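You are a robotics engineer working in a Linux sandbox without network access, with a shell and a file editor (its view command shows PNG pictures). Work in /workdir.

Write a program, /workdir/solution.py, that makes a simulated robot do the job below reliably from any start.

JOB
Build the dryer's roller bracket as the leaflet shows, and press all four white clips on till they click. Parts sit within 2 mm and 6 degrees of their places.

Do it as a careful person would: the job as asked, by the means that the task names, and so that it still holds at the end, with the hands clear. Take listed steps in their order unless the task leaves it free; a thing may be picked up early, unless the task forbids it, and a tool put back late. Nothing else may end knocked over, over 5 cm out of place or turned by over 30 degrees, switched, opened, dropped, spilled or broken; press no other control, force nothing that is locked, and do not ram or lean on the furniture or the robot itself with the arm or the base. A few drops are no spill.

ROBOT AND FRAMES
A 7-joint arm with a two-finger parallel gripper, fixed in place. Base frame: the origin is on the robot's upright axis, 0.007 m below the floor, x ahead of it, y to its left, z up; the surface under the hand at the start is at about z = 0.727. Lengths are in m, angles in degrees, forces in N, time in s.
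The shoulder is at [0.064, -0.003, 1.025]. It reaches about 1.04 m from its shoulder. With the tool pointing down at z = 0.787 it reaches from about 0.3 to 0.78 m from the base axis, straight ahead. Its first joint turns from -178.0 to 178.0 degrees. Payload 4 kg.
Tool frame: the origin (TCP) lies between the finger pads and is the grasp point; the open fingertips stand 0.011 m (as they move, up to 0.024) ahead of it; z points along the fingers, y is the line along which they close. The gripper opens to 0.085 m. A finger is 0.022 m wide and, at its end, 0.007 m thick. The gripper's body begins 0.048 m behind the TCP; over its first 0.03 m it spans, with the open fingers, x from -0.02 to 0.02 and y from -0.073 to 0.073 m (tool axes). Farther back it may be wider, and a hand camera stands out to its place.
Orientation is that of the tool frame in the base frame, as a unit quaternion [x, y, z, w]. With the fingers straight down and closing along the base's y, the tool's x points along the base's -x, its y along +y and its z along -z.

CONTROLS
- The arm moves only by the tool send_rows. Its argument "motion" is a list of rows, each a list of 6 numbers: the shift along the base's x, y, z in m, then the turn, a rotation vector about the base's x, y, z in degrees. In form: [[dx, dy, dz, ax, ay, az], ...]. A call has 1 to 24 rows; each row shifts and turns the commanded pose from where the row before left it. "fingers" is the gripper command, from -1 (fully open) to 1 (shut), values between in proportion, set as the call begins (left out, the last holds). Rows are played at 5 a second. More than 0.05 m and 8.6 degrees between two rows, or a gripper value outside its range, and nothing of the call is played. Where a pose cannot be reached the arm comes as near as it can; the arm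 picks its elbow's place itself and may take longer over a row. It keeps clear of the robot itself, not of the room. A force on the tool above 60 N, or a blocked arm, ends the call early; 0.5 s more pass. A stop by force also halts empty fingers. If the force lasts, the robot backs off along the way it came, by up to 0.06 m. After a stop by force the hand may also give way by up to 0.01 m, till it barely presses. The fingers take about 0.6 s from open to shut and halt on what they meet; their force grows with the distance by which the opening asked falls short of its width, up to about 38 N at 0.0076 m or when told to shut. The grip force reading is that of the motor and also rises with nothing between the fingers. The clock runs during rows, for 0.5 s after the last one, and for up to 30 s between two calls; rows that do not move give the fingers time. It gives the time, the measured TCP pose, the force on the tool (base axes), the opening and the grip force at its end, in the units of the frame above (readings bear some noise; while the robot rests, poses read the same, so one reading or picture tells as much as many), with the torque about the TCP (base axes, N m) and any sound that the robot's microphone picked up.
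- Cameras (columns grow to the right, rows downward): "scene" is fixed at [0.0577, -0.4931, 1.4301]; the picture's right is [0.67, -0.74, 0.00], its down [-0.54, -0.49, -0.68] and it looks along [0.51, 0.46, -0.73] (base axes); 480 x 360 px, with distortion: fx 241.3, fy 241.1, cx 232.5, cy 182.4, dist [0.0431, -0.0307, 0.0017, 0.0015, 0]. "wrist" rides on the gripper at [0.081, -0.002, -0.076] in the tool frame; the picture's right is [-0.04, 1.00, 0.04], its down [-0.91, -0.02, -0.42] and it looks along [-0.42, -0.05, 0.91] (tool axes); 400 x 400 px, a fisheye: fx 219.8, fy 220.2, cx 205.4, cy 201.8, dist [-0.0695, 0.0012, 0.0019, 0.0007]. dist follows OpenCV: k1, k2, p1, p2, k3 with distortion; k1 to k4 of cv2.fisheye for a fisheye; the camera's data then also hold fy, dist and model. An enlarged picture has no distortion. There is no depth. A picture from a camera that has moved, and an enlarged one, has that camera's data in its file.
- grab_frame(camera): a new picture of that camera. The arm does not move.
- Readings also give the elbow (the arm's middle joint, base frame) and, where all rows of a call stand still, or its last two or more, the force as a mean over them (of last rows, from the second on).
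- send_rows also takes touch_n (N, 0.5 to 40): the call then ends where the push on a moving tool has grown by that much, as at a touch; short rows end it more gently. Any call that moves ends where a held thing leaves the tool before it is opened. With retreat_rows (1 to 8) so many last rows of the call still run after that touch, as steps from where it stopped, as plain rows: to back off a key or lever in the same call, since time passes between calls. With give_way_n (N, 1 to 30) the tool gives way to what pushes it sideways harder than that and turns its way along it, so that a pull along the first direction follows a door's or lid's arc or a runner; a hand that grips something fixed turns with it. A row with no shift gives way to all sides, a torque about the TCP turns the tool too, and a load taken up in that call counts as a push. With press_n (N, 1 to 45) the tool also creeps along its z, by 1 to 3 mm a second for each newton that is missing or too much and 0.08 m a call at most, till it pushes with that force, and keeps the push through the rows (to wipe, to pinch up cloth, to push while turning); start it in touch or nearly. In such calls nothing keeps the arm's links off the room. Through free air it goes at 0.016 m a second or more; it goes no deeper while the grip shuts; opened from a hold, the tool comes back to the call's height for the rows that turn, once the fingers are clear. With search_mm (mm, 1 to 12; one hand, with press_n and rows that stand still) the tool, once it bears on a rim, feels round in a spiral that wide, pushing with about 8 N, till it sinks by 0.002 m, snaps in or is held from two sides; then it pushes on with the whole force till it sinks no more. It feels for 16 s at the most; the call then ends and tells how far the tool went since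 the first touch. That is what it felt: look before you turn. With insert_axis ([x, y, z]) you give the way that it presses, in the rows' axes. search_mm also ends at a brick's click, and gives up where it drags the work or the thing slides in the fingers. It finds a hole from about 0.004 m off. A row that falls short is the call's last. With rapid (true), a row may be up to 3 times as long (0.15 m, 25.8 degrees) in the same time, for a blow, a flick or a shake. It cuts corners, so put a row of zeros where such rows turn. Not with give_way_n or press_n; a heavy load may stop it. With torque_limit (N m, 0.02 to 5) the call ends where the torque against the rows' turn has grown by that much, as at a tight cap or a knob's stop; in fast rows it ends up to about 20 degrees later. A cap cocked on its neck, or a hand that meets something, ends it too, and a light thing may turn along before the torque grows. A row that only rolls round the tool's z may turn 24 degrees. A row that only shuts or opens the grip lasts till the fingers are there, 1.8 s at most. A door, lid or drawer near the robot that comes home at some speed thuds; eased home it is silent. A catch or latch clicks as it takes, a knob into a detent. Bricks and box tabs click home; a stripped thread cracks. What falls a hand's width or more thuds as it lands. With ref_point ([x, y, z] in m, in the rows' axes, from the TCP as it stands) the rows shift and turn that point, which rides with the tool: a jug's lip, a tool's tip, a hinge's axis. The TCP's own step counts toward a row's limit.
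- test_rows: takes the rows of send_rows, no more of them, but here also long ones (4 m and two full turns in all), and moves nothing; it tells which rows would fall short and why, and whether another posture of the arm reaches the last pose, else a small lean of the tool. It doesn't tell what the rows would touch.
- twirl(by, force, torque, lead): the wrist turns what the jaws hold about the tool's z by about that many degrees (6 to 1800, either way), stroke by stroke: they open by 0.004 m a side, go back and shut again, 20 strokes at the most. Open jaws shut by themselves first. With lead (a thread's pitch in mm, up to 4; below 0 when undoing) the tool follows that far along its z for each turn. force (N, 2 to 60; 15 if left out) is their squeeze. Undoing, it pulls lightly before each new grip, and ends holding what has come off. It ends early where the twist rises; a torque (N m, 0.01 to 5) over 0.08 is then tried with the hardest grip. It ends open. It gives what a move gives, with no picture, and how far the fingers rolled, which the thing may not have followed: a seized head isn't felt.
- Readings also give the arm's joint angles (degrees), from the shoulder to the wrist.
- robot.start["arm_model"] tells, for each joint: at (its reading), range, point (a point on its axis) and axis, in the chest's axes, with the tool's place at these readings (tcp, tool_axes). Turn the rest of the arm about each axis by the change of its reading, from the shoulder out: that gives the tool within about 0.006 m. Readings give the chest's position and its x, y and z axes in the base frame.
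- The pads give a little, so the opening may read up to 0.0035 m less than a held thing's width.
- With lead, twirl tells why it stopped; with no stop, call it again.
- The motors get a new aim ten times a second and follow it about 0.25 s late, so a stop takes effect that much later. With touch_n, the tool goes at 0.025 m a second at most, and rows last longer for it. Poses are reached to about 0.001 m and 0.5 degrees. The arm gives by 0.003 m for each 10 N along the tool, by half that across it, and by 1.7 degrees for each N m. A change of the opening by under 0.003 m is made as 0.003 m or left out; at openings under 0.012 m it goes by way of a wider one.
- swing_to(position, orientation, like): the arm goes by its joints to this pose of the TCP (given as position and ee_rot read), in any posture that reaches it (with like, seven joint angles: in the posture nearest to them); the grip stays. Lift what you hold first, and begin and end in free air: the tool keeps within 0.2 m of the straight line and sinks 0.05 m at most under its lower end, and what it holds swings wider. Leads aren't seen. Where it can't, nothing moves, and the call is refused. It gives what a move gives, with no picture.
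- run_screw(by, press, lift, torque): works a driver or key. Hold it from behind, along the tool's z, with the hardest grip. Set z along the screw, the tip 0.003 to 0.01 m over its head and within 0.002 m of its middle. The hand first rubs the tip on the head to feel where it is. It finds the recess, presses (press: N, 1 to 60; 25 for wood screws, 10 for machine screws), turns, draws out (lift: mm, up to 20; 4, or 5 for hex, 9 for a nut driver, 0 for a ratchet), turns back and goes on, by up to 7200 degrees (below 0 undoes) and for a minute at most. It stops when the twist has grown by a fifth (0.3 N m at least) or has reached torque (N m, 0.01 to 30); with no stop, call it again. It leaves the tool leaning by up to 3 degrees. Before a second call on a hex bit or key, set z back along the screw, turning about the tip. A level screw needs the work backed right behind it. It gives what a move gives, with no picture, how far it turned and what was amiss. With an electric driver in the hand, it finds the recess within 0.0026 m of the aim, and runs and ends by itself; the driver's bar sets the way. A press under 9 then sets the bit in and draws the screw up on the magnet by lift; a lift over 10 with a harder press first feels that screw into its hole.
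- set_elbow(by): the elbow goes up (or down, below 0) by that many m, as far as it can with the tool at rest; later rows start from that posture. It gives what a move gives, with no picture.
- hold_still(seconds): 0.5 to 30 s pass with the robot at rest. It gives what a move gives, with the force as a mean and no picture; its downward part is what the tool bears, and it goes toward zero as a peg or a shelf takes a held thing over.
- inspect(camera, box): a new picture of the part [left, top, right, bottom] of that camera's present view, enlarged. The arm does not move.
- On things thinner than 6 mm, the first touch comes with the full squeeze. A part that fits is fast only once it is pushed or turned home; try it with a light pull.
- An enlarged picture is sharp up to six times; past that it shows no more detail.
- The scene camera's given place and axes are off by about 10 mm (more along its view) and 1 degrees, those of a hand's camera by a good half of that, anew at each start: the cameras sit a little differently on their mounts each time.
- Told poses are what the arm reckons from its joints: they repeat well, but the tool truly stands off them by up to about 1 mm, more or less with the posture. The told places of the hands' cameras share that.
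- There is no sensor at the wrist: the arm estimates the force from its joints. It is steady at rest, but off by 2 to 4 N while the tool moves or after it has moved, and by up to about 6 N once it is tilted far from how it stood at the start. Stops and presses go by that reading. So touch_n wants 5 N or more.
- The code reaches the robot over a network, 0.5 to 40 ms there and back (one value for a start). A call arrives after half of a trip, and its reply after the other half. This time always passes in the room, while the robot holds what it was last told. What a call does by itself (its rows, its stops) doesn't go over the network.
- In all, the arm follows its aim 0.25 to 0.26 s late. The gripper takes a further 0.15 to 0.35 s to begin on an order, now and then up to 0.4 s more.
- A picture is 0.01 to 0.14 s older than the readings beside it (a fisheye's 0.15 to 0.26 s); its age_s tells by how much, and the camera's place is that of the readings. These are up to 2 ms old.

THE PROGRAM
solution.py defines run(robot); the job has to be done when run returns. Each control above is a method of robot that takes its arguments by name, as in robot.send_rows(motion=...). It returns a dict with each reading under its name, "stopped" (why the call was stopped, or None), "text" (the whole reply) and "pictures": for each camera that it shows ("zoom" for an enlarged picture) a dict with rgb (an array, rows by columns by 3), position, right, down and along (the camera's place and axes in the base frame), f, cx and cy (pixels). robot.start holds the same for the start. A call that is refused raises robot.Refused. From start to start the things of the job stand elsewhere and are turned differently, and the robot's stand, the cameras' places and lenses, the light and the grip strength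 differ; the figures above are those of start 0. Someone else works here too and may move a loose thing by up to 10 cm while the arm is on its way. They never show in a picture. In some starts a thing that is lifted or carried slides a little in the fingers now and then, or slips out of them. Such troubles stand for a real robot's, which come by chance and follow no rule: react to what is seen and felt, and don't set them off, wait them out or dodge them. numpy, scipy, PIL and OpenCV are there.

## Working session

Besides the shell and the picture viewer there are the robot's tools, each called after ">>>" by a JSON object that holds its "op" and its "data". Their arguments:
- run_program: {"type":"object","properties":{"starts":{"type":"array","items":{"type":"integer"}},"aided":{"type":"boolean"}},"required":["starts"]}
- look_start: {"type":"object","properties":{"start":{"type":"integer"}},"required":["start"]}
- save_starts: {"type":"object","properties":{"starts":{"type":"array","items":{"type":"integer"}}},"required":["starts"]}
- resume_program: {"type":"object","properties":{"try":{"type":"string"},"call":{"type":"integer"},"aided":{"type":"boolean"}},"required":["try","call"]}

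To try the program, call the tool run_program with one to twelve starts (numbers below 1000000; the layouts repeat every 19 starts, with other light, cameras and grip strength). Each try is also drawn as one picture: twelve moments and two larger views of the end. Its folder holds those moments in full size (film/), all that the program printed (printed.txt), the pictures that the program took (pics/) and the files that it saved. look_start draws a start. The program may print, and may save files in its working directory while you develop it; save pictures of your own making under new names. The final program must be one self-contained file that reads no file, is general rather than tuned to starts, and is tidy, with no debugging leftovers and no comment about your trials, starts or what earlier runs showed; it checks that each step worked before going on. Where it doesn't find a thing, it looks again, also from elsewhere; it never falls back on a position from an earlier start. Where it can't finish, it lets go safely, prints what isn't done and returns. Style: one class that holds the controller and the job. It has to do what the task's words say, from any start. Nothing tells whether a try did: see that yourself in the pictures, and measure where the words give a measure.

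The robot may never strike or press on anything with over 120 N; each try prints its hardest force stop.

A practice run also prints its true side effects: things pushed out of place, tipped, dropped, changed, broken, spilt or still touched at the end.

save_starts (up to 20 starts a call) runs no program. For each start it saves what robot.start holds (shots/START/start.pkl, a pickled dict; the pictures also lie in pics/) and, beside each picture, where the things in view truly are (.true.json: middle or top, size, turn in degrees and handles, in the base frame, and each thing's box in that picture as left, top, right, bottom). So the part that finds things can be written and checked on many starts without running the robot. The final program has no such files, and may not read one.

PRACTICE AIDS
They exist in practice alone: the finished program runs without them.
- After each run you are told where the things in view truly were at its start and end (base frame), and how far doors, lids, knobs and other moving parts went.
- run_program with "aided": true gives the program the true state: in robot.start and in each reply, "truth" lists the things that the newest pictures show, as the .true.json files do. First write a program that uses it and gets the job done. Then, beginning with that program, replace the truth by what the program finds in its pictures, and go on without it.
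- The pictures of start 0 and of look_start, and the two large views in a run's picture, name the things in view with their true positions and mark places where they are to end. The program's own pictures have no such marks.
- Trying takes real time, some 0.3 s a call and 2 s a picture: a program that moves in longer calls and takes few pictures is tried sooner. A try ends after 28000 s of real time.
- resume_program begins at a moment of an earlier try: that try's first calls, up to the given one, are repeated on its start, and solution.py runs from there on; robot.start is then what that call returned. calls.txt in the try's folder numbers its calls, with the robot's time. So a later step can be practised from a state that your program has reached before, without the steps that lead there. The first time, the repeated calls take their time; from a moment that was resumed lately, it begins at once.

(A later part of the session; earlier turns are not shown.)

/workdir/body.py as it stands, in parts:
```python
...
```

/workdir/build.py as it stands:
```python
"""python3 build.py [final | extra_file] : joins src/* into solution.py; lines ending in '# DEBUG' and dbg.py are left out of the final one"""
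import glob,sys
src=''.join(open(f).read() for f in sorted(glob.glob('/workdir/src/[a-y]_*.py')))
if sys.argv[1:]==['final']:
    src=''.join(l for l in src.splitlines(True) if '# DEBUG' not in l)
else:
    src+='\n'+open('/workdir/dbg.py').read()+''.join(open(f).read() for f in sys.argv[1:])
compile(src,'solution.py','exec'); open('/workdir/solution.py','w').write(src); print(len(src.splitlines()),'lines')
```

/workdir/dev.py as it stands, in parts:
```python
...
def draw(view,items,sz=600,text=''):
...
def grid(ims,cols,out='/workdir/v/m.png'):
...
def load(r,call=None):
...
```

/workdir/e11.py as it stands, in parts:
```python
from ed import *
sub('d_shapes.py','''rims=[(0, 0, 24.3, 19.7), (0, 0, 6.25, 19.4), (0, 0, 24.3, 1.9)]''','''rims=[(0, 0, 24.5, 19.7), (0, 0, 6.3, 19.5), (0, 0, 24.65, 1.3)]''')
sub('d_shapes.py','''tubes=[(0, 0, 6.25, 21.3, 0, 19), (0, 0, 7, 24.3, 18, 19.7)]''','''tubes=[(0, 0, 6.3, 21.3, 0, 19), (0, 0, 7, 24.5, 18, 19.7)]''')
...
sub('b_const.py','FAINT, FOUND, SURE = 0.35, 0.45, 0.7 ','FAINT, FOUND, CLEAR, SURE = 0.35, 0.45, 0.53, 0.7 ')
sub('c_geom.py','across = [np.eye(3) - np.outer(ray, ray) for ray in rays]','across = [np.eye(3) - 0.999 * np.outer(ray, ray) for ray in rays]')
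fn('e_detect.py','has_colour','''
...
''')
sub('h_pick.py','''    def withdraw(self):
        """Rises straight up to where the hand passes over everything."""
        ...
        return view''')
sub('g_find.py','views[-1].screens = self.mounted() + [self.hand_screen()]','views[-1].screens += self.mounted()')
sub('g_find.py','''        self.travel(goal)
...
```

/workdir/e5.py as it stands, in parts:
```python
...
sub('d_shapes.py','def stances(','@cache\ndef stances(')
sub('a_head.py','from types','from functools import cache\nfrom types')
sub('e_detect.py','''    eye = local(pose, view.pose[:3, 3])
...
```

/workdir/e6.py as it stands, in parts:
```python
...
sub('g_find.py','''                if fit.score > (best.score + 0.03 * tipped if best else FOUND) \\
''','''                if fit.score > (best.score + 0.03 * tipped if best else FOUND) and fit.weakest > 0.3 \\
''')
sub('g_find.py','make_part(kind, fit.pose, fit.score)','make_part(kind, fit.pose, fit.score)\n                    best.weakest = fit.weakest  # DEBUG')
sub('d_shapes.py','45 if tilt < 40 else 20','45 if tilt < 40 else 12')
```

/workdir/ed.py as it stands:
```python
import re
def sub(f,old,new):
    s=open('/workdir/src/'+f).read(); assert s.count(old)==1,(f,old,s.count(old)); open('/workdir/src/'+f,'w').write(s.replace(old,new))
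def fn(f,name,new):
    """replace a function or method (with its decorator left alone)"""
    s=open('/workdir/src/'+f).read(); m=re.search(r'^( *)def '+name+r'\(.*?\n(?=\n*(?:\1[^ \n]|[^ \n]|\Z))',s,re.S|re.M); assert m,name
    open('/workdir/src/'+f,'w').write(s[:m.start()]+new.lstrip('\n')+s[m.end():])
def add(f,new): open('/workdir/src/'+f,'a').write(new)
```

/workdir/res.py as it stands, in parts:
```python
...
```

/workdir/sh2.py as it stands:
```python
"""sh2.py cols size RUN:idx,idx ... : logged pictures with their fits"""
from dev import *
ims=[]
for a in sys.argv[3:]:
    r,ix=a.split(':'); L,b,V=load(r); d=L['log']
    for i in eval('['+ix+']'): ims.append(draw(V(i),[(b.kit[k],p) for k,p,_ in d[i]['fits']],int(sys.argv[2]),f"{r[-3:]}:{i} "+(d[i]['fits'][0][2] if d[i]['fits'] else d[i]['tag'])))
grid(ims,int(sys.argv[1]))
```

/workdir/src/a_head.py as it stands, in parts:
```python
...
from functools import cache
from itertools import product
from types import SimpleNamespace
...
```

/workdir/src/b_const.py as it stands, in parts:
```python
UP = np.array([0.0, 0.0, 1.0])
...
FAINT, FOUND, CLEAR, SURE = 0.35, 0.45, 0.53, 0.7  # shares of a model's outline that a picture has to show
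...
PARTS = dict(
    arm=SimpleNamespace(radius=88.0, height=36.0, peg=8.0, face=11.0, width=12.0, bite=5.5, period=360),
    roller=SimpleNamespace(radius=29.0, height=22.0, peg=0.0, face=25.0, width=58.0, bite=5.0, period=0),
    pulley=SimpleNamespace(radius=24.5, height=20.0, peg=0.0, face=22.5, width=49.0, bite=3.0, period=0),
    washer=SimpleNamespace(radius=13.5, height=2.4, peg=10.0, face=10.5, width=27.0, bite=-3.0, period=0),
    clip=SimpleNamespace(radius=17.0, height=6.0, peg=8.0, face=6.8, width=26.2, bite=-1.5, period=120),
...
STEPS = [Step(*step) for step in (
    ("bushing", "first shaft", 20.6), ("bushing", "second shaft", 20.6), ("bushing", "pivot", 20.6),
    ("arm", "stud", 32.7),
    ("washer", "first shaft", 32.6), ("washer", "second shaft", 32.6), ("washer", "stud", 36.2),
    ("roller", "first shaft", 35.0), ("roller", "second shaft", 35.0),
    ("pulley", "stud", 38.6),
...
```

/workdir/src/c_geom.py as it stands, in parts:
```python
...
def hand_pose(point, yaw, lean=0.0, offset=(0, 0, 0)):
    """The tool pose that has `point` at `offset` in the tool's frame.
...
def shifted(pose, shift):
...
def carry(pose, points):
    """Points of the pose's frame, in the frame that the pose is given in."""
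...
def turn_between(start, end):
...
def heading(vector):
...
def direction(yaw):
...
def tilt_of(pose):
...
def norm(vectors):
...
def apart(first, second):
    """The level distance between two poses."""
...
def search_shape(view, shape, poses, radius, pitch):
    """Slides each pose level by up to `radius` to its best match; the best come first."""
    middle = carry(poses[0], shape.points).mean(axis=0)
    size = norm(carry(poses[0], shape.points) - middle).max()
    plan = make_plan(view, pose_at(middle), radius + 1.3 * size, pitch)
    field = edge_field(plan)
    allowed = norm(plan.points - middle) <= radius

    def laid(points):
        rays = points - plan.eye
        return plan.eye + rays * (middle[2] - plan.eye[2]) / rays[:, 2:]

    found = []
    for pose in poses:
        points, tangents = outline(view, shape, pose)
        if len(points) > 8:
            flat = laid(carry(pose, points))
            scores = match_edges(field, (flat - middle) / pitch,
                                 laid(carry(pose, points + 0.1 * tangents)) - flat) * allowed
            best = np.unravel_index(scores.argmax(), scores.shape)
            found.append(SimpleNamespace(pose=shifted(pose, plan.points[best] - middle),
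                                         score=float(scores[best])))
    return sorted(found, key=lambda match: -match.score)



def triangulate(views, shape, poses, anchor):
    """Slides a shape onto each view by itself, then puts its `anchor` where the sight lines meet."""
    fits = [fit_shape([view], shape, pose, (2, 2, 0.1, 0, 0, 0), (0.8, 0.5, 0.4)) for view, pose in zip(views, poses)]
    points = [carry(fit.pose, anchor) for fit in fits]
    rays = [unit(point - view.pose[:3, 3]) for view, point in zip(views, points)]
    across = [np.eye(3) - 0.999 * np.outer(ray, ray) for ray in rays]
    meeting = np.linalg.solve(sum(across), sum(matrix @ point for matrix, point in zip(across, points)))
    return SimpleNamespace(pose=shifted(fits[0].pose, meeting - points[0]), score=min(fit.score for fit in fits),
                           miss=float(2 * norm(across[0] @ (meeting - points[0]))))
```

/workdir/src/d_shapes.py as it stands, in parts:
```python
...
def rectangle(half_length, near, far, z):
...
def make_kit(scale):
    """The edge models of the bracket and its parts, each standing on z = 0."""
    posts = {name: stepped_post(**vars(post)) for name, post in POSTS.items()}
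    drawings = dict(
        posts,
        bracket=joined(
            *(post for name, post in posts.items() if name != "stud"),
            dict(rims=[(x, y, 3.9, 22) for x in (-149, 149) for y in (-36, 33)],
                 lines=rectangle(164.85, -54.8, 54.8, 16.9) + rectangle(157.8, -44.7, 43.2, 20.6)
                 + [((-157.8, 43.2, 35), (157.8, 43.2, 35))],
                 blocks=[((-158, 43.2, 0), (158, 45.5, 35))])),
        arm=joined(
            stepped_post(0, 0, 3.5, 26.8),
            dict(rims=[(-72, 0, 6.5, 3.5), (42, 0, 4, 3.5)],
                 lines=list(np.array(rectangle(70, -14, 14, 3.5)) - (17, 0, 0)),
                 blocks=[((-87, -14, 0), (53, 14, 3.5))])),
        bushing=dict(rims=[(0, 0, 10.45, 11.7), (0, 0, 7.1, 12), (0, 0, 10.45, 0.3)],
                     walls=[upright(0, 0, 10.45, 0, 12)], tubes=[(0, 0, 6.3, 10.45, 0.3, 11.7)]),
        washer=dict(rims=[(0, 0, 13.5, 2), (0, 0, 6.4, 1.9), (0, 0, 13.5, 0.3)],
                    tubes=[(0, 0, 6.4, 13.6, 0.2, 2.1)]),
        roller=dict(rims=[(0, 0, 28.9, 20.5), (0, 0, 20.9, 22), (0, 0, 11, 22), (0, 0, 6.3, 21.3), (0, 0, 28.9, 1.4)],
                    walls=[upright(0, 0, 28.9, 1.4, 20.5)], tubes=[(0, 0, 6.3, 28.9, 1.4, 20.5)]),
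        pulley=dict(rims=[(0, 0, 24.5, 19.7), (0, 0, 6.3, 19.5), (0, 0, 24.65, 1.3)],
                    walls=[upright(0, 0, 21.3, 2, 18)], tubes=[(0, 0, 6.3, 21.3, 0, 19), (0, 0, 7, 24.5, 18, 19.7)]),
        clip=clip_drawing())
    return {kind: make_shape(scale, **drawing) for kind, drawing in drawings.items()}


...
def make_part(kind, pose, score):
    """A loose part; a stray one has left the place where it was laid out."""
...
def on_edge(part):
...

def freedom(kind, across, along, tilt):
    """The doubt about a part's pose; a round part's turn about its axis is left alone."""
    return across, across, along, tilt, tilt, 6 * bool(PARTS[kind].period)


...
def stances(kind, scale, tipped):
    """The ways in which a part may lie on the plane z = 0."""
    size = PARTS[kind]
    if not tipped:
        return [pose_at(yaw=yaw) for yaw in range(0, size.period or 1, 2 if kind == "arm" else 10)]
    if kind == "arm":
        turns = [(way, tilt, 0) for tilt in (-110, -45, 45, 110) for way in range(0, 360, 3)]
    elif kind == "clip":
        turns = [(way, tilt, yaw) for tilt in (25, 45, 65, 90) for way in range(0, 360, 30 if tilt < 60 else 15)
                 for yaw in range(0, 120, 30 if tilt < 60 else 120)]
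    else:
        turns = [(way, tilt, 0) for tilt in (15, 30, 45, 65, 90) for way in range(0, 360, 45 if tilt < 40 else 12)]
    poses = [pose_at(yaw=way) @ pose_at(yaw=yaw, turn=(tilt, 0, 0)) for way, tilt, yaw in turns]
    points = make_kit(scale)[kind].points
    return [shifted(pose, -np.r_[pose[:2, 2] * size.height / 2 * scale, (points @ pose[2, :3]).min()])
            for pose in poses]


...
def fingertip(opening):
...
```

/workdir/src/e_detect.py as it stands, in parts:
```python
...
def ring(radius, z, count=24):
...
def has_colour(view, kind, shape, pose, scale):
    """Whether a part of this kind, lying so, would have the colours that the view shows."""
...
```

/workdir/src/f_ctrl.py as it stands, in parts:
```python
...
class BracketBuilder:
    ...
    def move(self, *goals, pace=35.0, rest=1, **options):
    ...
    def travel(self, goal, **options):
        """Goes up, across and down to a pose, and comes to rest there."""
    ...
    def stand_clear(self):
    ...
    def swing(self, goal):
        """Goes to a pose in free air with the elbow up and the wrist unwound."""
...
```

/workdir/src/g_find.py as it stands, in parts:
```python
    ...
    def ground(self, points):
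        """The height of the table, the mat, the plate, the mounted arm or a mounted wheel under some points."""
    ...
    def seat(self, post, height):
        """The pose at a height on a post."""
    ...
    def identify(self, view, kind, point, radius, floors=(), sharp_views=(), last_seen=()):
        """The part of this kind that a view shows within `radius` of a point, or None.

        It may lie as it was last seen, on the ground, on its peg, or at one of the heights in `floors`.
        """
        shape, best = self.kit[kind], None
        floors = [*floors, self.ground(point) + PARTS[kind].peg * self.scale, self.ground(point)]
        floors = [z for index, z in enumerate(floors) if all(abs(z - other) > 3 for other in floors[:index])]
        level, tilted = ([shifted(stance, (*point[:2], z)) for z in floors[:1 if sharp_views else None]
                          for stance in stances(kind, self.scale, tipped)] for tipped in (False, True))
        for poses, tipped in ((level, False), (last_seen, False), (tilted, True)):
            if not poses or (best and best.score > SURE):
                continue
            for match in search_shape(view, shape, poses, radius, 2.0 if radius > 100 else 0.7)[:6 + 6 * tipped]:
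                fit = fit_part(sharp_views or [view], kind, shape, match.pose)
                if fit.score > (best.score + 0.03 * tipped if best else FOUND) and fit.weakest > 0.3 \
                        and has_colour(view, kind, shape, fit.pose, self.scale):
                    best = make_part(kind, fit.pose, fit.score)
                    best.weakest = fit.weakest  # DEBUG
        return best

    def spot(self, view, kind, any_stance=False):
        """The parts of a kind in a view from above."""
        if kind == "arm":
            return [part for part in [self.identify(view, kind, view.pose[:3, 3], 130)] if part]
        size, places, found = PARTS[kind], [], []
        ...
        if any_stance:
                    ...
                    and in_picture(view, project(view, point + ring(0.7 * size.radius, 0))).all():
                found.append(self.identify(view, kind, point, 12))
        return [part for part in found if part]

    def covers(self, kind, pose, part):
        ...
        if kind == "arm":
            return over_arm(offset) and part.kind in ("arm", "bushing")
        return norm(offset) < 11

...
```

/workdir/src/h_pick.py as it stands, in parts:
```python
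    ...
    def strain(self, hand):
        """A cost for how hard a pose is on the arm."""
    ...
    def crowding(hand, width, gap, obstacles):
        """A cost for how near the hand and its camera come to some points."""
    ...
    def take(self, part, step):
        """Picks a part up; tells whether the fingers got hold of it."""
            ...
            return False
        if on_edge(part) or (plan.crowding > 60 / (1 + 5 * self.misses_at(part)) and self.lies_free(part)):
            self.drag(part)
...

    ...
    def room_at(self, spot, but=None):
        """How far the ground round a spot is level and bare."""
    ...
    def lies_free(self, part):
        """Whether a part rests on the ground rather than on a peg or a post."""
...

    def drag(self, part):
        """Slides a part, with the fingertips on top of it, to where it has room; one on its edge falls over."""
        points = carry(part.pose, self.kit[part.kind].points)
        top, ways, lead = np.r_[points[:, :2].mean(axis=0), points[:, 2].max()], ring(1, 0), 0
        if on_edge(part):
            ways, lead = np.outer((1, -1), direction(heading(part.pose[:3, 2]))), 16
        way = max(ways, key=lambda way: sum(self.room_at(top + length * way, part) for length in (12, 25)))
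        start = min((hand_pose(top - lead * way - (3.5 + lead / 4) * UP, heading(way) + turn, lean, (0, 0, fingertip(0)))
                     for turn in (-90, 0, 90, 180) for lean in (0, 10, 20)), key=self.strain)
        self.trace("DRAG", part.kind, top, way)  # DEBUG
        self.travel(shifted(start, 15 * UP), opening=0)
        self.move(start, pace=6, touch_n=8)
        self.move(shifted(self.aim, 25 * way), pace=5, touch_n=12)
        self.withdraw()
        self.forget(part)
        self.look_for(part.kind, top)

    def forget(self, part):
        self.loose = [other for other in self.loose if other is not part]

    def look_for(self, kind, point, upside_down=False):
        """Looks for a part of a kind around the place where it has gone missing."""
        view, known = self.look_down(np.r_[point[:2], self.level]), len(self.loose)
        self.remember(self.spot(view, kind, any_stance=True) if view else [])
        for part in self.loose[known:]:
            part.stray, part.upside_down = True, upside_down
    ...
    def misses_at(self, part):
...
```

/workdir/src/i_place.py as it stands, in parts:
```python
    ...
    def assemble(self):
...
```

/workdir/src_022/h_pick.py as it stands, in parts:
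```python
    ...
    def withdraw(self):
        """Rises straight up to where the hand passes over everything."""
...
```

View /workdir/v/m.png

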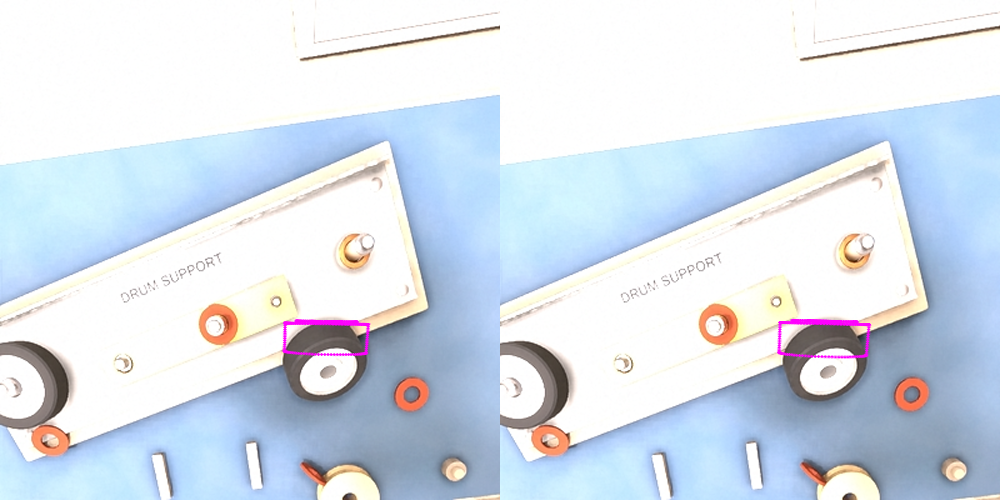

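```bash
cd /workdir && python3 - <<'E'
from ed import *
sub('g_find.py','found.append(self.identify(view, kind, point, 12))','found.append(self.identify(view, kind, point, max(12, size.radius * any_stance)))')
sub('d_shapes.py','for tilt in (-110, -45, 45, 110) for way','for tilt in (-155, -115, -45, 45, 115, 155) for way')
sub('d_shapes.py','''            dict(rims=[(-72, 0, 6.5, 3.5), (42, 0, 4, 3.5)],
                 lines=list(np.array(rectangle(70, -14, 14, 3.5)) - (17, 0, 0)),
                 blocks=[((-87, -14, 0), (53, 14, 3.5))])),''','''            dict(rims=[(-72, 0, 6.5, 3.5), (42, 0, 4, 3.5)],
                 lines=list(np.array(rectangle(70, -14, 14, 3.5)) - (17, 0, 0)),
                 blocks=[((-64, -12, 3), (36, 12, 3.5))])),''')
fn('h_pick.py','drag','''
    def drag(self, part):
        """Slides a part, with the fingertips on top of it, to where it has room; one on its edge falls over."""
        points = carry(part.pose, self.kit[part.kind].points)
        top = np.r_[points[:, :2].mean(axis=0), points[:, 2].max()]
        if tilt_of(part.pose) > 55:
            ways, touches = np.outer((1, -1), direction(heading(part.pose[:3, 2]))), [(0, 3.5)]
        else:
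            ways, touches = ring(1, 0), [(0, 3.5), (min(PARTS[part.kind].radius, 14), 3.5)]
        if on_edge(part) or overturned(part):
            touches = [(-16 - 12 * overturned(part), 7.5)]
        way = max(ways, key=lambda way: sum(self.room_at(top + length * way, part) for length in (12, 25, 40)))
        obstacles = self.obstacles(top, part)
        obstacles = obstacles[obstacles[:, 2] > top[2] - 1]
        start = min((hand_pose(top + ahead * way - depth * UP, heading(way) + turn, lean, (0, 0, fingertip(0)))
                     for (ahead, depth), turn, lean in product(touches, (-90, 0, 90, 180), (0, 10, 20))),
                    key=lambda hand: self.strain(hand) + self.crowding(hand, 0, 0, obstacles))
        self.trace("DRAG", part.kind, top, way)  # DEBUG
        self.travel(shifted(start, 15 * UP), opening=0)
        self.move(start, pace=6, touch_n=8)
        self.move(shifted(self.aim, (25 + 30 * overturned(part)) * way), pace=5, touch_n=12)
        self.withdraw()
        self.forget(part)
        self.look_for(part.kind, top, part.upside_down)
''')
sub('d_shapes.py','''def freedom(''','''def overturned(part):
    return part.kind == "arm" and tilt_of(part.pose) > 122


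def freedom(''')
sub('h_pick.py','if on_edge(part) or (plan.crowding > 60 / (1 + 5 * self.misses_at(part)) and self.lies_free(part)):','''hemmed_in = self.lies_free(part) and plan.crowding > 40 / (1 + 3 * self.misses_at(part))
        if on_edge(part) or overturned(part) or hemmed_in:''')
E
cat > t1.py <<'E'
from dev import *
ims=[]
for r,c,i,kind in (('024_start256',700,182,'roller'),('024_start205',240,69,'arm'),('024_start205',240,70,'arm'),('024_start216',180,54,'arm'),('024_start18',210,68,'arm'),('024_start18',210,69,'arm')):
    L,b,V=load(r,c); b.misses=[]; v=V(i); t=time.time()
    ps=b.spot(v,kind,True); print(r,i,[(round(p.score,2),round(tilt_of(p.pose)),round(p.weakest,2),round(p.pose[2,3]-b.level)) for p in ps],round(time.time()-t,1))
    ims.append(draw(v,[(b.kit[kind],p.pose) for p in ps],400))
grid(ims,3)
E
python3 t1.py
```

```text
024_start256 182 [(0.49, 2, 0.35, 52), (0.45, 42, 0.39, 36)] 5.9
024_start205 69 [(0.76, 26, 0.72, 27)] 2.3
024_start205 70 [(0.64, 27, 0.59, 28)] 10.2
024_start216 54 [(0.5, 145, 0.31, 53)] 9.8
024_start18 68 [] 10.1
024_start18 69 [] 10.1
```

View /workdir/v/m.png

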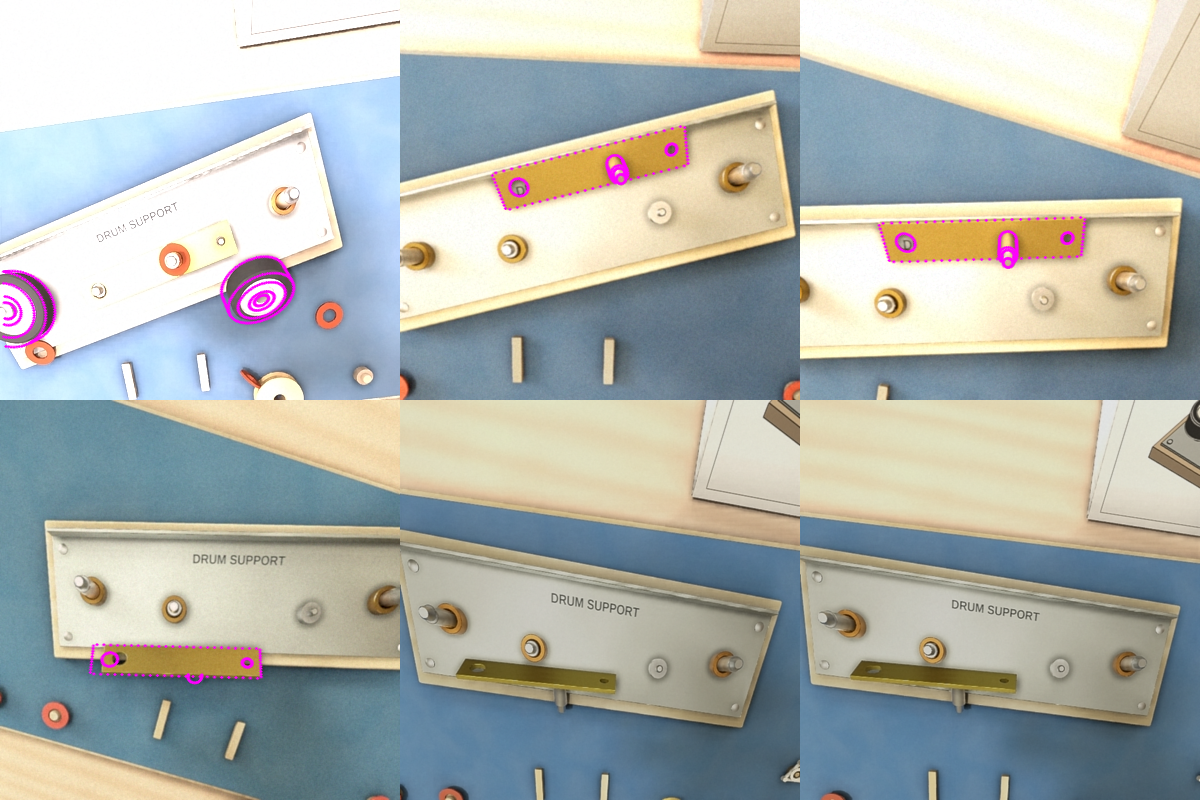

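```bash
cd /workdir && python3 - <<'E'
from ed import *
sub('g_find.py','''        floors = [*floors, self.ground(point) + PARTS[kind].peg * self.scale, self.ground(point)]
''','''        floors = [*floors, self.ground(point) + PARTS[kind].peg * self.scale,
                  *self.ground(point + ring(PARTS[kind].radius, 0, 8))]
''')
sub('g_find.py','''            for match in search_shape(view, shape, poses, radius, 2.0 if radius > 100 else 0.7)[:6 + 6 * tipped]:
''','''            matches = search_shape(view, shape, poses, radius, 2.0 if radius > 100 else 0.7)
            for match in islice(distinct(matches) if tipped else matches, 6 + 6 * tipped):
''')
sub('a_head.py','import product','import islice, product')
sub('c_geom.py','''key=lambda match: -match.score)



''','''key=lambda match: -match.score)


def distinct(matches):
    """The matches that do not merely repeat an earlier one."""
    poses = []
    for match in matches:
        if not any(apart(pose, match.pose) < 8 and norm(turn_between(pose, match.pose)) < 8 for pose in poses):
            poses.append(match.pose)
            yield match


''')
sub('d_shapes.py','for tilt in (-155, -115, -45, 45, 115, 155) for way in range(0, 360, 3)]','for tilt in (-155, -125, -110, -45, 45, 110, 125, 155) for way in range(0, 360, 3)]')
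sub('g_find.py','return norm(offset) < 11','return norm(offset) < (PARTS[kind].radius if kind == part.kind and not PARTS[kind].peg else 11)')
E
python3 t1.py
```

```text
024_start256 182 [(0.64, 1, 0.57, 23), (0.8, 34, 0.79, 13)] 11.5
024_start205 69 [(0.76, 26, 0.72, 27)] 3.7
024_start205 70 [(0.75, 157, 0.66, 34)] 27.1
024_start216 54 [(0.68, 156, 0.54, 31)] 20.6
024_start18 68 [(0.67, 115, 0.54, 39)] 21.2
024_start18 69 [(0.65, 115, 0.5, 38)] 21.1
```

```bash
cd /workdir && python3 - <<'E'
from ed import *
sub('g_find.py','''                if fit.score > (best.score + 0.03 * tipped if best else FOUND) and fit.weakest > 0.3 \\
                        and has_colour(view, kind, shape, fit.pose, self.scale):
                    best = make_part(kind, fit.pose, fit.score)
''','''                evidence = (fit.score - FOUND) * sum(len(edges.points) for edges in fit.edges) ** 0.8
                if evidence > most * (1 + 0.15 * tipped) and fit.weakest > 0.3 \\
                        and has_colour(view, kind, shape, fit.pose, self.scale):
                    best, most = make_part(kind, fit.pose, fit.score), evidence
''')
sub('g_find.py','shape, best = self.kit[kind], None\n        floors','shape, best, most = self.kit[kind], None, 0.0\n        floors')
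E
python3 t1.py; grep -n "checkpoint" runs/016_start12/log.txt | tail -3; tail -22 runs/016_start12/log.txt | cut -c1-150
```

```text
024_start256 182 [(0.64, 1, 0.57, 23), (0.8, 34, 0.79, 13)] 13.0
024_start205 69 [(0.76, 26, 0.72, 27)] 3.8
024_start205 70 [(0.64, 27, 0.59, 28)] 27.6
024_start216 54 [(0.68, 156, 0.54, 31)] 20.6
024_start18 68 [(0.67, 115, 0.54, 39)] 21.3
024_start18 69 [(0.65, 115, 0.5, 38)] 20.6
273:[610 968s p159] checkpoint 610
302:[666 1051s p171] checkpoint 666
388:[799 1227s p187] checkpoint 799
[849 1331s p212] mat 766.0 282.0 scale 319.45 319.45
[849 1331s p212] bracket [742.86 -15.82 736.92] -99.34 [0.38 0.54 0.27 0.3  0.31 0.47]
[849 1331s p212] loose
Traceback (most recent call last):
  File "solution.py", line 1414, in run
    try: b.build(); print('built', round(b.reading['time']))
         ~~~~~~~^^
  File "solution.py", line 1375, in build
    self.assemble()
    ~~~~~~~~~~~~~^^
  File "solution.py", line 1361, in assemble
    self.mount_clip(step)
    ~~~~~~~~~~~~~~~^^^^^^
  File "solution.py", line 1350, in mount_clip
    pose = self.mount_part(step)
  File "solution.py", line 1309, in mount_part
    part = stuck or self.choose(step.kind)
                    ~~~~~~~~~~~^^^^^^^^^^^
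  File "solution.py", line 1191, in choose
    raise RuntimeError(f"no loose {kind} was found")
RuntimeError: no loose clip was found
```

```bash
cd /workdir && cat > j.py <<'E'
def job(b):
    b.aim = b.hand; b.done = STEPS[:14]; step = STEPS[14]
    fake = make_part('clip', b.seat(step.post, step.height), .99); b.loose = [fake]; take = b.take
    def t(part, step):
        if part is fake: b.forget(fake); return False
        return take(part, step)
    b.take = t
    b.assemble()
E
python3 res.py 016_start12 799 j.py | tail -1
```

```text
checkpoints [46, 86, 126, 166, 215, 255, 298, 338, 378, 418, 458, 499, 554, 610, 666, 799] using 799
```

>>> {"op": "resume_program", "data": {"try": "016_start12", "call": 799}}

```text
start 12: the program ran to its end; ended at 1535 s after 156 calls; force stops 1, the hardest at 81 N; side effects: dr clip0 is still touched; dr clip0 does not stay where it was left; dr roller1 does not stay where it was left; dr high0 does not stay where it was left; dr low1 does not stay where it was left; dr bush1 does not stay where it was left; picture: runs/030_start12/film.png
truly, at the start (base frame, m): dryer roller bracket middle [0.741, -0.016, 0.771], turned -99.0 degrees; bronze bushing middle [0.651, 0.237, 0.743], turned -131.0 degrees; red fiber washer middle [0.599, 0.23, 0.748], turned -98.0 degrees; black drum roller middle [0.592, 0.421, 0.746], turned 2.0 degrees; red fiber washer middle [0.604, 0.291, 0.748], turned 85.0 degrees; bronze bushing middle [0.654, 0.015, 0.743], turned 72.0 degrees; red fiber washer middle [0.552, -0.175, 0.748], turned -92.0 degrees; black drum roller middle [0.596, -0.314, 0.747], turned 28.0 degrees; red fiber washer middle [0.544, -0.236, 0.748], turned -102.0 degrees; bronze bushing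 middle [0.543, 0.176, 0.731], turned 17.0 degrees; idler arm middle [0.581, 0.026, 0.762], turned 91.0 degrees; red fiber washer middle [0.592, 0.162, 0.748], turned 91.0 degrees; yellow idler pulley middle [0.517, 0.039, 0.735], turned 154.0 degrees; white retaining clip middle [0.671, 0.28, 0.747], turned -122.0 degrees; white retaining clip middle [0.61, -0.242, 0.747], turned -95.0 degrees; white retaining clip middle [0.609, 0.359, 0.747], turned -67.0 degrees
truly, at the end (base frame, m): dryer roller bracket middle [0.649, 0.083, 0.776], turned -98.0 degrees; bronze bushing middle [0.633, -0.035, 0.769], turned -48.0 degrees; red fiber washer middle [0.636, -0.035, 0.8], turned -160.0 degrees; black drum roller middle [0.635, -0.035, 0.788], turned -52.0 degrees; bronze bushing middle [0.644, 0.134, 0.769], turned 109.0 degrees; red fiber washer middle [0.668, 0.2, 0.799], turned -83.0 degrees; black drum roller middle [0.666, 0.2, 0.787], turned 42.0 degrees; idler arm middle [0.639, 0.081, 0.793], turned -98.0 degrees; yellow idler pulley middle [0.637, 0.064, 0.792], turned 175.0 degrees; white retaining clip middle [0.672, 0.199, 0.806], turned -99.0 degrees; white retaining clip middle [0.565, -0.036, 0.74], turned 58.0 degrees; white retaining clip middle [0.789, 0.215, 0.74], turned -35.0 degrees; white retaining clip middle [0.635, -0.031, 0.805], turned 20.0 degrees; dryer parts board middle [0.686, 0.014, 0.739], turned -97.0 degrees
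14 RuntimeError('the arm is blocked: stopped in row 9: the arm was blocked; the commanded pose is now the measured one')
finish RuntimeError('the arm is blocked: stopped in row 2: the force on the tool passed its limit at 81 N (the readings are from after the stop); the commanded pose is now the measured one')
```

```bash
cd /workdir && python3 st.py '030_*'; grep -vE "press|turned|free|feel|lowered|post" runs/030_start12/log.txt | cut -c1-125 | head -70
```

```text
## 030_start12 3 steps; cli@0:U|cS|||||VE|c|cP :RuntimeError: the arm is blocked: stopped in row 9: the arm was blocked; the commanded pose is now the measured oneS :RuntimeError: the arm is blocked: stopped in row 2: the force on the tool passed its limit at 81 N (the readings are from after the stop); the commanded pose is now the measured one
[0 1227s p-1] ===== ('clip', 'pivot', 36.9)
[4 1232s p1] seated clip 0.77 [ 1.85 -0.08  0.33] miss 0.20
[26 1260s p3] seated clip 0.79 [1.91 0.18 0.6 ] miss 0.05
[48 1288s p5] seated clip 0.82 [1.87 0.47 0.43] miss 0.03
[50 1291s p6] examine clip 0.79 [739.65  35.94 772.85] tilt 0.68
[50 1291s p6] HUNG clip 0.79 [ 1.95  0.53 -0.62] [  0.8   0.1 119.8]
[50 1291s p6] ===== ('clip', 'pivot', 36.9)
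[52 1293s p7] examine clip 0.78 [739.68  35.95 773.16] tilt 0.6
[54 1296s p8] hover clip 0.77 [-0.01 -0.07  0.73] miss 0.06
[54 1296s p8] plan 0.15 0.02 gap 8 lean 0.0 slack 50.85
[57 1301s p8] closed -0.08 34.8 [ 0.28 -0.01  1.39] [-1.2, 1.8, 2.6]
[59 1303s p8] SETDOWN [768.4  213.34 764.6 ] 129.93 -40.87
[65 1319s p9] found clip 0.7 [791.27 218.7  736.39] tilt 0.15
[65 1319s p9] candidates 0.7
[65 1319s p9] ===== ('clip', 'pivot', 36.9)
[67 1348s p10] examine clip 0.85 [791.04 218.36 737.06] tilt 0.63
[69 1352s p11] hover clip 0.83 [0.01 0.05 1.73] miss 0.02
[69 1352s p11] plan 74.45 0.0 gap 8 lean 70.0 slack 95.83
[72 1356s p11] ===== ('clip', 'pivot', 36.9)
[77 1363s p12] examine clip 0.85 [791.15 218.39 736.97] tilt 0.77
[79 1367s p13] hover clip 0.83 [-0.01 -0.08  1.7 ] miss 0.26
[79 1367s p13] plan 74.77 0.0 gap 8 lean 70.0 slack 95.14
[82 1371s p13] ===== ('clip', 'pivot', 36.9)
[87 1378s p14] examine clip 0.85 [790.96 218.32 736.98] tilt 0.14
[89 1381s p15] hover clip 0.82 [ 0.01 -0.03  1.87] miss 0.11
[89 1381s p15] plan 74.57 0.0 gap 8 lean 70.0 slack 95.83
[92 1386s p15] ===== ('clip', 'pivot', 36.9)
[97 1393s p16] examine clip 0.86 [791.14 218.34 737.04] tilt 0.76
[99 1397s p17] hover clip 0.85 [-0.01 -0.04  1.46] miss 0.19
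[99 1397s p17] plan 74.77 0.0 gap 8 lean 70.0 slack 95.52
[102 1401s p17] ===== ('clip', 'pivot', 36.9)
[125 1433s p27] mat 766.0 282.0 scale 319.69 319.45
[125 1433s p27] bracket [743.28 -15.68 737.13] -99.38 [0.4  0.58 0.4  0.56 0.29 0.3 ]
[125 1433s p27] loose c86 c66 c59 c57
[127 1466s p28] examine clip NONE
[129 1470s p29] found clip 0.87 [749.03 111.66 807.09] tilt 25.02
[129 1470s p29] candidates 0.87
[129 1470s p29] ===== ('clip', 'pivot', 36.9)
[131 1496s p30] examine clip 0.81 [762.69 101.23 796.78] tilt 0.86
[133 1498s p31] hover clip 0.8 [-0.02 -0.18 -0.36] miss 0.28
[133 1498s p31] plan 0.84 0.0 gap 8 lean 0.0 slack 20.47
[136 1502s p31] closed -0.06 35.4 [ 0.02 -0.04  0.66] [-1.5, 2.3, 1.8]
[140 1507s p31] ===== ('clip', 'pivot', 36.9)
[142 1509s p32] examine clip 0.85 [763.68 101.34 795.87] tilt 0.28
[144 1513s p33] hover clip 0.83 [ 0.01 -0.2   0.56] miss 0.43
[144 1513s p33] plan 54.87 54.45 gap 8 lean 5.0 slack 45.58
[147 1517s p33] closed -0.06 34.6 [ 0.58 -0.    0.38] [-3.0, 4.0, 2.6]
Traceback (most recent call last):
  File "solution.py", line 1574, in run
    try: b.build(); print('built', round(b.reading['time']))
         ~~~~~~~^^
  File "solution.py", line 1592, in _build
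  File "solution.py", line 1589, in job
    b.assemble()
    ~~~~~~~~~~^^
  File "solution.py", line 1504, in assemble
    self.mount_part(step)
    ~~~~~~~~~~~~~~~^^^^^^
  File "solution.py", line 1457, in mount_part
    if not self.put_on(step) and self.holding():
           ~~~~~~~~~~~^^^^^^
  File "solution.py", line 1411, in put_on
    self.travel(self.within_reach(self.raised(shifted(hand, eye - (hand @ self.camera @ self.mount)[:3, 3]))))
    ~~~~~~~~~~~^^^^^^^^^^^^^^^^^^^^^^^^^^^^^^^^^^^^^^^^^^^^^^^^^^^^^^^^^^^^^^^^^^^^^^^^^^^^^^^^^^^^^^^^^^^^^^^
  File "solution.py", line 800, in travel
    raise RuntimeError("the arm is blocked: " + self.reading["stopped"])
RuntimeError: the arm is blocked: stopped in row 9: the arm was blocked; the commanded pose is now the measured one
```

```bash
cd /workdir && awk '($1>=68 && $1<=73) || ($1>=135 && $1<=140) || ($1>=146 && $1<=156)' runs/030_start12/moves.txt | cut -c1-215; python3 sh2.py 4 360 030_start12:9,11,28,29
```

```text
68 travel<approach<take 15 [ 40.14 -35.88 -66.89] {'fingers': 0.02632441384326134} [778.9 222.2 783.9] F [-2.2, 1.7, -1.8] op 41.6 0.1 [  60   85   52   63   30   38 -113] ['stops so far: 3']
70 take<t<mount_part 2 [ -0.05   0.05 -14.38]  [779.2 222.7 769. ] F [-1.9, 2.8, -2.2] op 41.6 0.1 [  60   87   52   62   29   38 -114] ['stops so far: 3']
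71 settle<take<t 4 [  0.   0. -12.] {'touch_n': 8} [779.5 222.9 760. ] F [-3.6, 0.5, 4.5] op 41.6 0.1 [  60   87   52   62   29   38 -114] ['stops so far: 3']
72 withdraw<take<t 6 [ 0.    0.   86.21]  [778.8 222.4 844. ] F [-2.5, 1.9, -3.0] op 41.6 0.2 [  61   79   53   66   30   38 -109] ['stops so far: 3']
73 stand_clear<travel<examine 5 [  0.     0.   113.45]  [778.8 222.5 957.5] F [-2.7, 1.1, -1.8] op 41.6 0.1 [ 61  67  53  67  31  41 -99] ['stops so far: 3']
135 settle<take<t 4 [  0.   0. -12.] {'touch_n': 8} [760.5  98.4 818.6] F [-1.7, 2.0, -0.6] op 42.0 0.0 [  8  70   3  28  -3  82 -46] ['stops so far: 3']
136 close_on<take<t<mount_part 4 [0. 0. 0.] {'fingers': 0.6385338556282569} [760.5  98.5 819.3] F [-1.5, 2.3, 1.8] op 25.3 35.4 [  8  70   3  28  -3  82 -46] ['stops so far: 3']
137 close_on<take<t 3 [ 0.    0.   12.67]  [759.6  98.  821.8] F [-2.1, 1.5, -10.6] op 25.3 35.2 [  8  70   3  27  -3  83 -46] ['stops so far: 3']
138 close_on<take<t 2 [  0.   0. -12.]  [761.5  98.7 819.5] F [-2.2, 1.5, -3.7] op 25.3 35.1 [  8  70   3  28  -3  82 -46] ['stops so far: 3']
139 let_go<close_on<take<t 3 [0. 0. 0.] {'fingers': 0.026769149745903942} [760.5  98.4 819.2] F [-3.3, 1.5, 0.4] op 41.1 0.1 [  8  70   3  27  -3  83 -46] ['stops so far: 3']
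140 withdraw<let_go<close_on 3 [ 0.   0.  29.8]  [760.5  98.8 849.2] F [-2.9, 1.9, 0.8] op 41.1 0.0 [  8  69   3  24  -3  87 -46] ['stops so far: 3']
146 settle<take<t 4 [  0.   0. -12.] {'touch_n': 8} [760.5 103.8 818.9] F [-2.4, 1.1, 0.7] op 41.1 0.0 [ 5 64 -8 41  7 70 10] ['stops so far: 3']
147 close_on<take<t<mount_part 4 [0. 0. 0.] {'fingers': 0.6385338556282569} [761.1 104.  819.9] F [-3.0, 4.0, 2.6] op 25.3 34.6 [ 5 65 -8 40  7 70 10] ['stops so far: 3']
148 close_on<take<t 3 [ 0.    0.   12.38]  [760.4 102.2 827.1] F [-3.2, 1.2, -10.3] op 25.3 34.6 [ 5 64 -8 40  7 71 10] ['stops so far: 3']
149 withdraw<close_on<take 2 [ 0.    0.   18.07]  [758.5 100.7 839.5] F [-2.3, -1.0, -12.3] op 25.3 35.3 [ 5 64 -9 38  7 74 10] ['stops so far: 3']
150 travel<post_views<measure_po 9 [ -38.01 -131.     -0.  ]  [723.  -26.3 849.6] F [-1.1, 4.8, -7.7] op 25.5 34.8 [ -7  55 -10  55   6  65  20] ['stops so far: 3']
152 travel<post_views<measure_po 9 [-38.55 102.77   0.11]  [684.8  74.5 849.2] F [-0.7, 0.5, -10.7] op 25.5 35.0 [ 2 50 -9 66  7 59 10] ['stops so far: 3']
154 travel<post_views<measure_po 9 [  11.42 -116.98    0.77]  [705.3  13.9 868. ] F [-1.4, 2.5, -6.8] op 25.5 34.7 [ -8  51 -11  63   0  61  19] ['stops so far: 4', 'stopped in row 9: the arm was blocked; the comman
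155 travel<set_down<finish 13 [-45.44 187.63 -80.31]  [661.3 205.5 821.2] F [-15.4, -0.3, 37.1] op 25.5 34.8 [17 52 -5 68  6 54 -4] ['stops so far: 4']
156 travel<set_down<finish 6 [ -1.44  -3.97 -33.51]  [665.9 203.6 826.6] F [-0.7, -0.8, 1.0] op 25.5 35.0 [17 52 -4 67  5 56 -4] ['heard: pop', 'stops so far: 5, the hardest at 81 N', 'stopped in row 2: the force on
```

View /workdir/v/m.png

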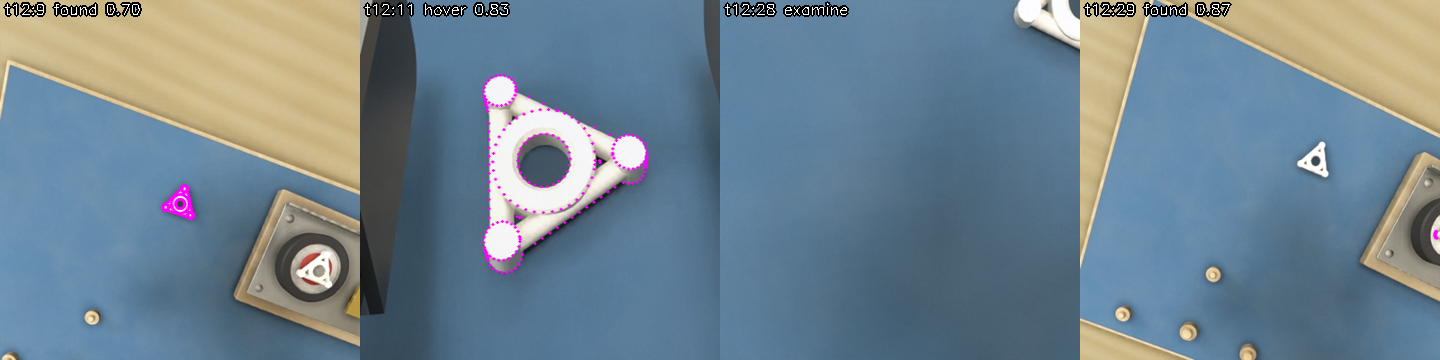

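```bash
cd /workdir && sed -n 868,872p runs/030_start12/calls.txt | cut -c1-120; sed -n 69,72p runs/030_start12/calls.txt | cut -c1-120; cat > solution.py <<'E'
import numpy as np
def run(robot):
    p = robot.grab_frame(camera='scene')['pictures']['scene']; d = np.array(robot.start['position']) + (-.06, .04, 0) - p['position']
    u = p['cx'] + p['f'] * (d @ p['right']) / (d @ p['along']); v = p['cy'] + p['f'] * (d @ p['down']) / (d @ p['along'])
    robot.inspect(camera='scene', box=[int(u - 40), int(v - 30), int(u + 40), int(v + 30)]); print(robot.start['position'])
E
```

```text
868 1352.0 s inspect
869 1353.2 s send_rows
870 1354.6 s send_rows
871 1356.3 s send_rows
872 1357.9 s send_rows
69 149.6 s send_rows
70 151.2 s send_rows
71 153.5 s send_rows
72 153.5 s inspect
```

>>> {"op": "resume_program", "data": {"try": "030_start12", "call": 870}}

```text
start 12: the program ran to its end; ended at 1355 s after 2 calls; force stops 0; side effects: rollers board is still touched; dr clip1 was dropped, not set down; picture: runs/031_start12/film.png
truly, at the start (base frame, m): dryer roller bracket middle [0.741, -0.016, 0.771], turned -99.0 degrees; bronze bushing middle [0.651, 0.237, 0.743], turned -131.0 degrees; red fiber washer middle [0.599, 0.23, 0.748], turned -98.0 degrees; black drum roller middle [0.592, 0.421, 0.746], turned 2.0 degrees; red fiber washer middle [0.604, 0.291, 0.748], turned 85.0 degrees; bronze bushing middle [0.654, 0.015, 0.743], turned 72.0 degrees; red fiber washer middle [0.552, -0.175, 0.748], turned -92.0 degrees; black drum roller middle [0.596, -0.314, 0.747], turned 28.0 degrees; red fiber washer middle [0.544, -0.236, 0.748], turned -102.0 degrees; bronze bushing middle [0.543, 0.176, 0.731], turned 17.0 degrees;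 idler arm middle [0.581, 0.026, 0.762], turned 91.0 degrees; red fiber washer middle [0.592, 0.162, 0.748], turned 91.0 degrees; yellow idler pulley middle [0.517, 0.039, 0.735], turned 154.0 degrees; white retaining clip middle [0.671, 0.28, 0.747], turned -122.0 degrees; white retaining clip middle [0.61, -0.242, 0.747], turned -95.0 degrees; white retaining clip middle [0.609, 0.359, 0.747], turned -67.0 degrees
truly, at the end (base frame, m): dryer roller bracket middle [0.743, -0.016, 0.771], turned -99.0 degrees; red fiber washer middle [0.724, -0.132, 0.794], turned -162.0 degrees; black drum roller middle [0.724, -0.132, 0.782], turned -53.0 degrees; red fiber washer middle [0.763, 0.101, 0.794], turned -85.0 degrees; black drum roller middle [0.763, 0.1, 0.782], turned 42.0 degrees; idler arm middle [0.731, -0.016, 0.786], turned -100.0 degrees; yellow idler pulley middle [0.728, -0.032, 0.785], turned 173.0 degrees; white retaining clip middle [0.766, 0.1, 0.799], turned -99.0 degrees; white retaining clip middle [0.619, -0.151, 0.75], turned -13.0 degrees; white retaining clip middle [0.789, 0.216, 0.74], turned -35.0 degrees; white retaining clip middle [0.723, -0.129, 0.799], turned 18.0 degrees; dryer parts board middle [0.686, 0.015, 0.739], turned -97.0 degrees; blue hand towel middle [1.155, 0.325, 0.833], its own corners [[1.176, 0.466, 0.691], [1.12, 0.23, 0.655], [1.166, 0.2, 0.697], [1.179, 0.449, 0.712]], 11% lying open; white guest towel middle [1.121, 0.054, 0.87], its own corners [[1.124, 0.169, 0.756], [1.095, -0.047, 0.75], [1.118, -0.061, 0.784], [1.147, 0.154, 0.779]], 11% lying open; clothes horse middle [1.136, 0.184, 0.49], turned -97.0 degrees
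[0.7794, 0.2229, 0.7602]
```

```bash
cd /workdir && ls runs/031_start12/pics && python3 -c "
import cv2,glob
f=sorted(glob.glob('runs/031_start12/pics/*zoom*.png'))[-1]; cv2.imwrite('v/m.png',cv2.resize(cv2.imread(f),(800,600)))"; python3 build.py final
```

```text
930_scene.json
930_scene.png
931_zoom.json
931_zoom.png
1509 lines
```

View /workdir/v/m.png

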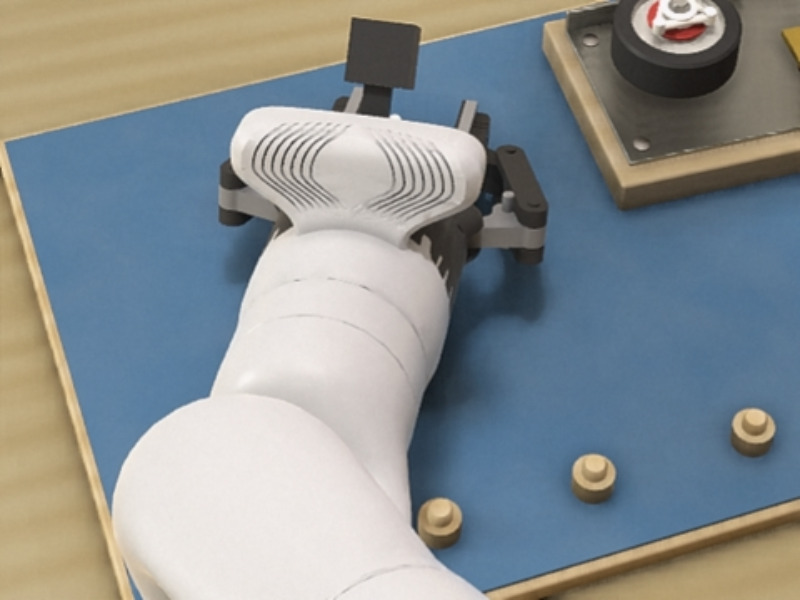

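```bash
cd /workdir && ls runs/016_start12 | head -20 | tr '\n' ' '; grep -rl "dropped" runs/*/*.txt runs/*/*.json 2>/dev/null | head; cat > j.py <<'E'
def job(b):
    b.aim = b.hand; b.done = STEPS[:14]; spot = np.array([800., 300., b.level])
    for yaw, leans in ((-80, (55, 62, 66, 70, 76)), (100, (-40, -46, -52, -58))):
        b.stand_clear(); b.swing(hand_pose(spot + 200 * UP, yaw, 0))
        for lean in leans:
            goal = hand_pose(spot, yaw, lean, (-11 * np.sign(lean), 0, fingertip(26)))
            b.travel(shifted(goal, 25 * UP), opening=26); f = b.reading['ft_force'][2]; b.move(shifted(goal, -8 * UP), pace=3, touch_n=7)
            print(lean, 'corner at %.1f' % (b.hand - goal)[2, 3], 'F %.1f' % (b.reading['ft_force'][2] - f), np.round(b.reading['joint angles']), b.reading['wrist_torque'])
            b.move(shifted(goal, 50 * UP))
E
python3 res.py 016_start12 799 j.py | tail -1
```

```text
calls.txt film film.png log.pkl log.txt moves.txt pics printed.txt solution.py checkpoints [46, 86, 126, 166, 215, 255, 298, 338, 378, 418, 458, 499, 554, 610, 666, 799] using 799
```

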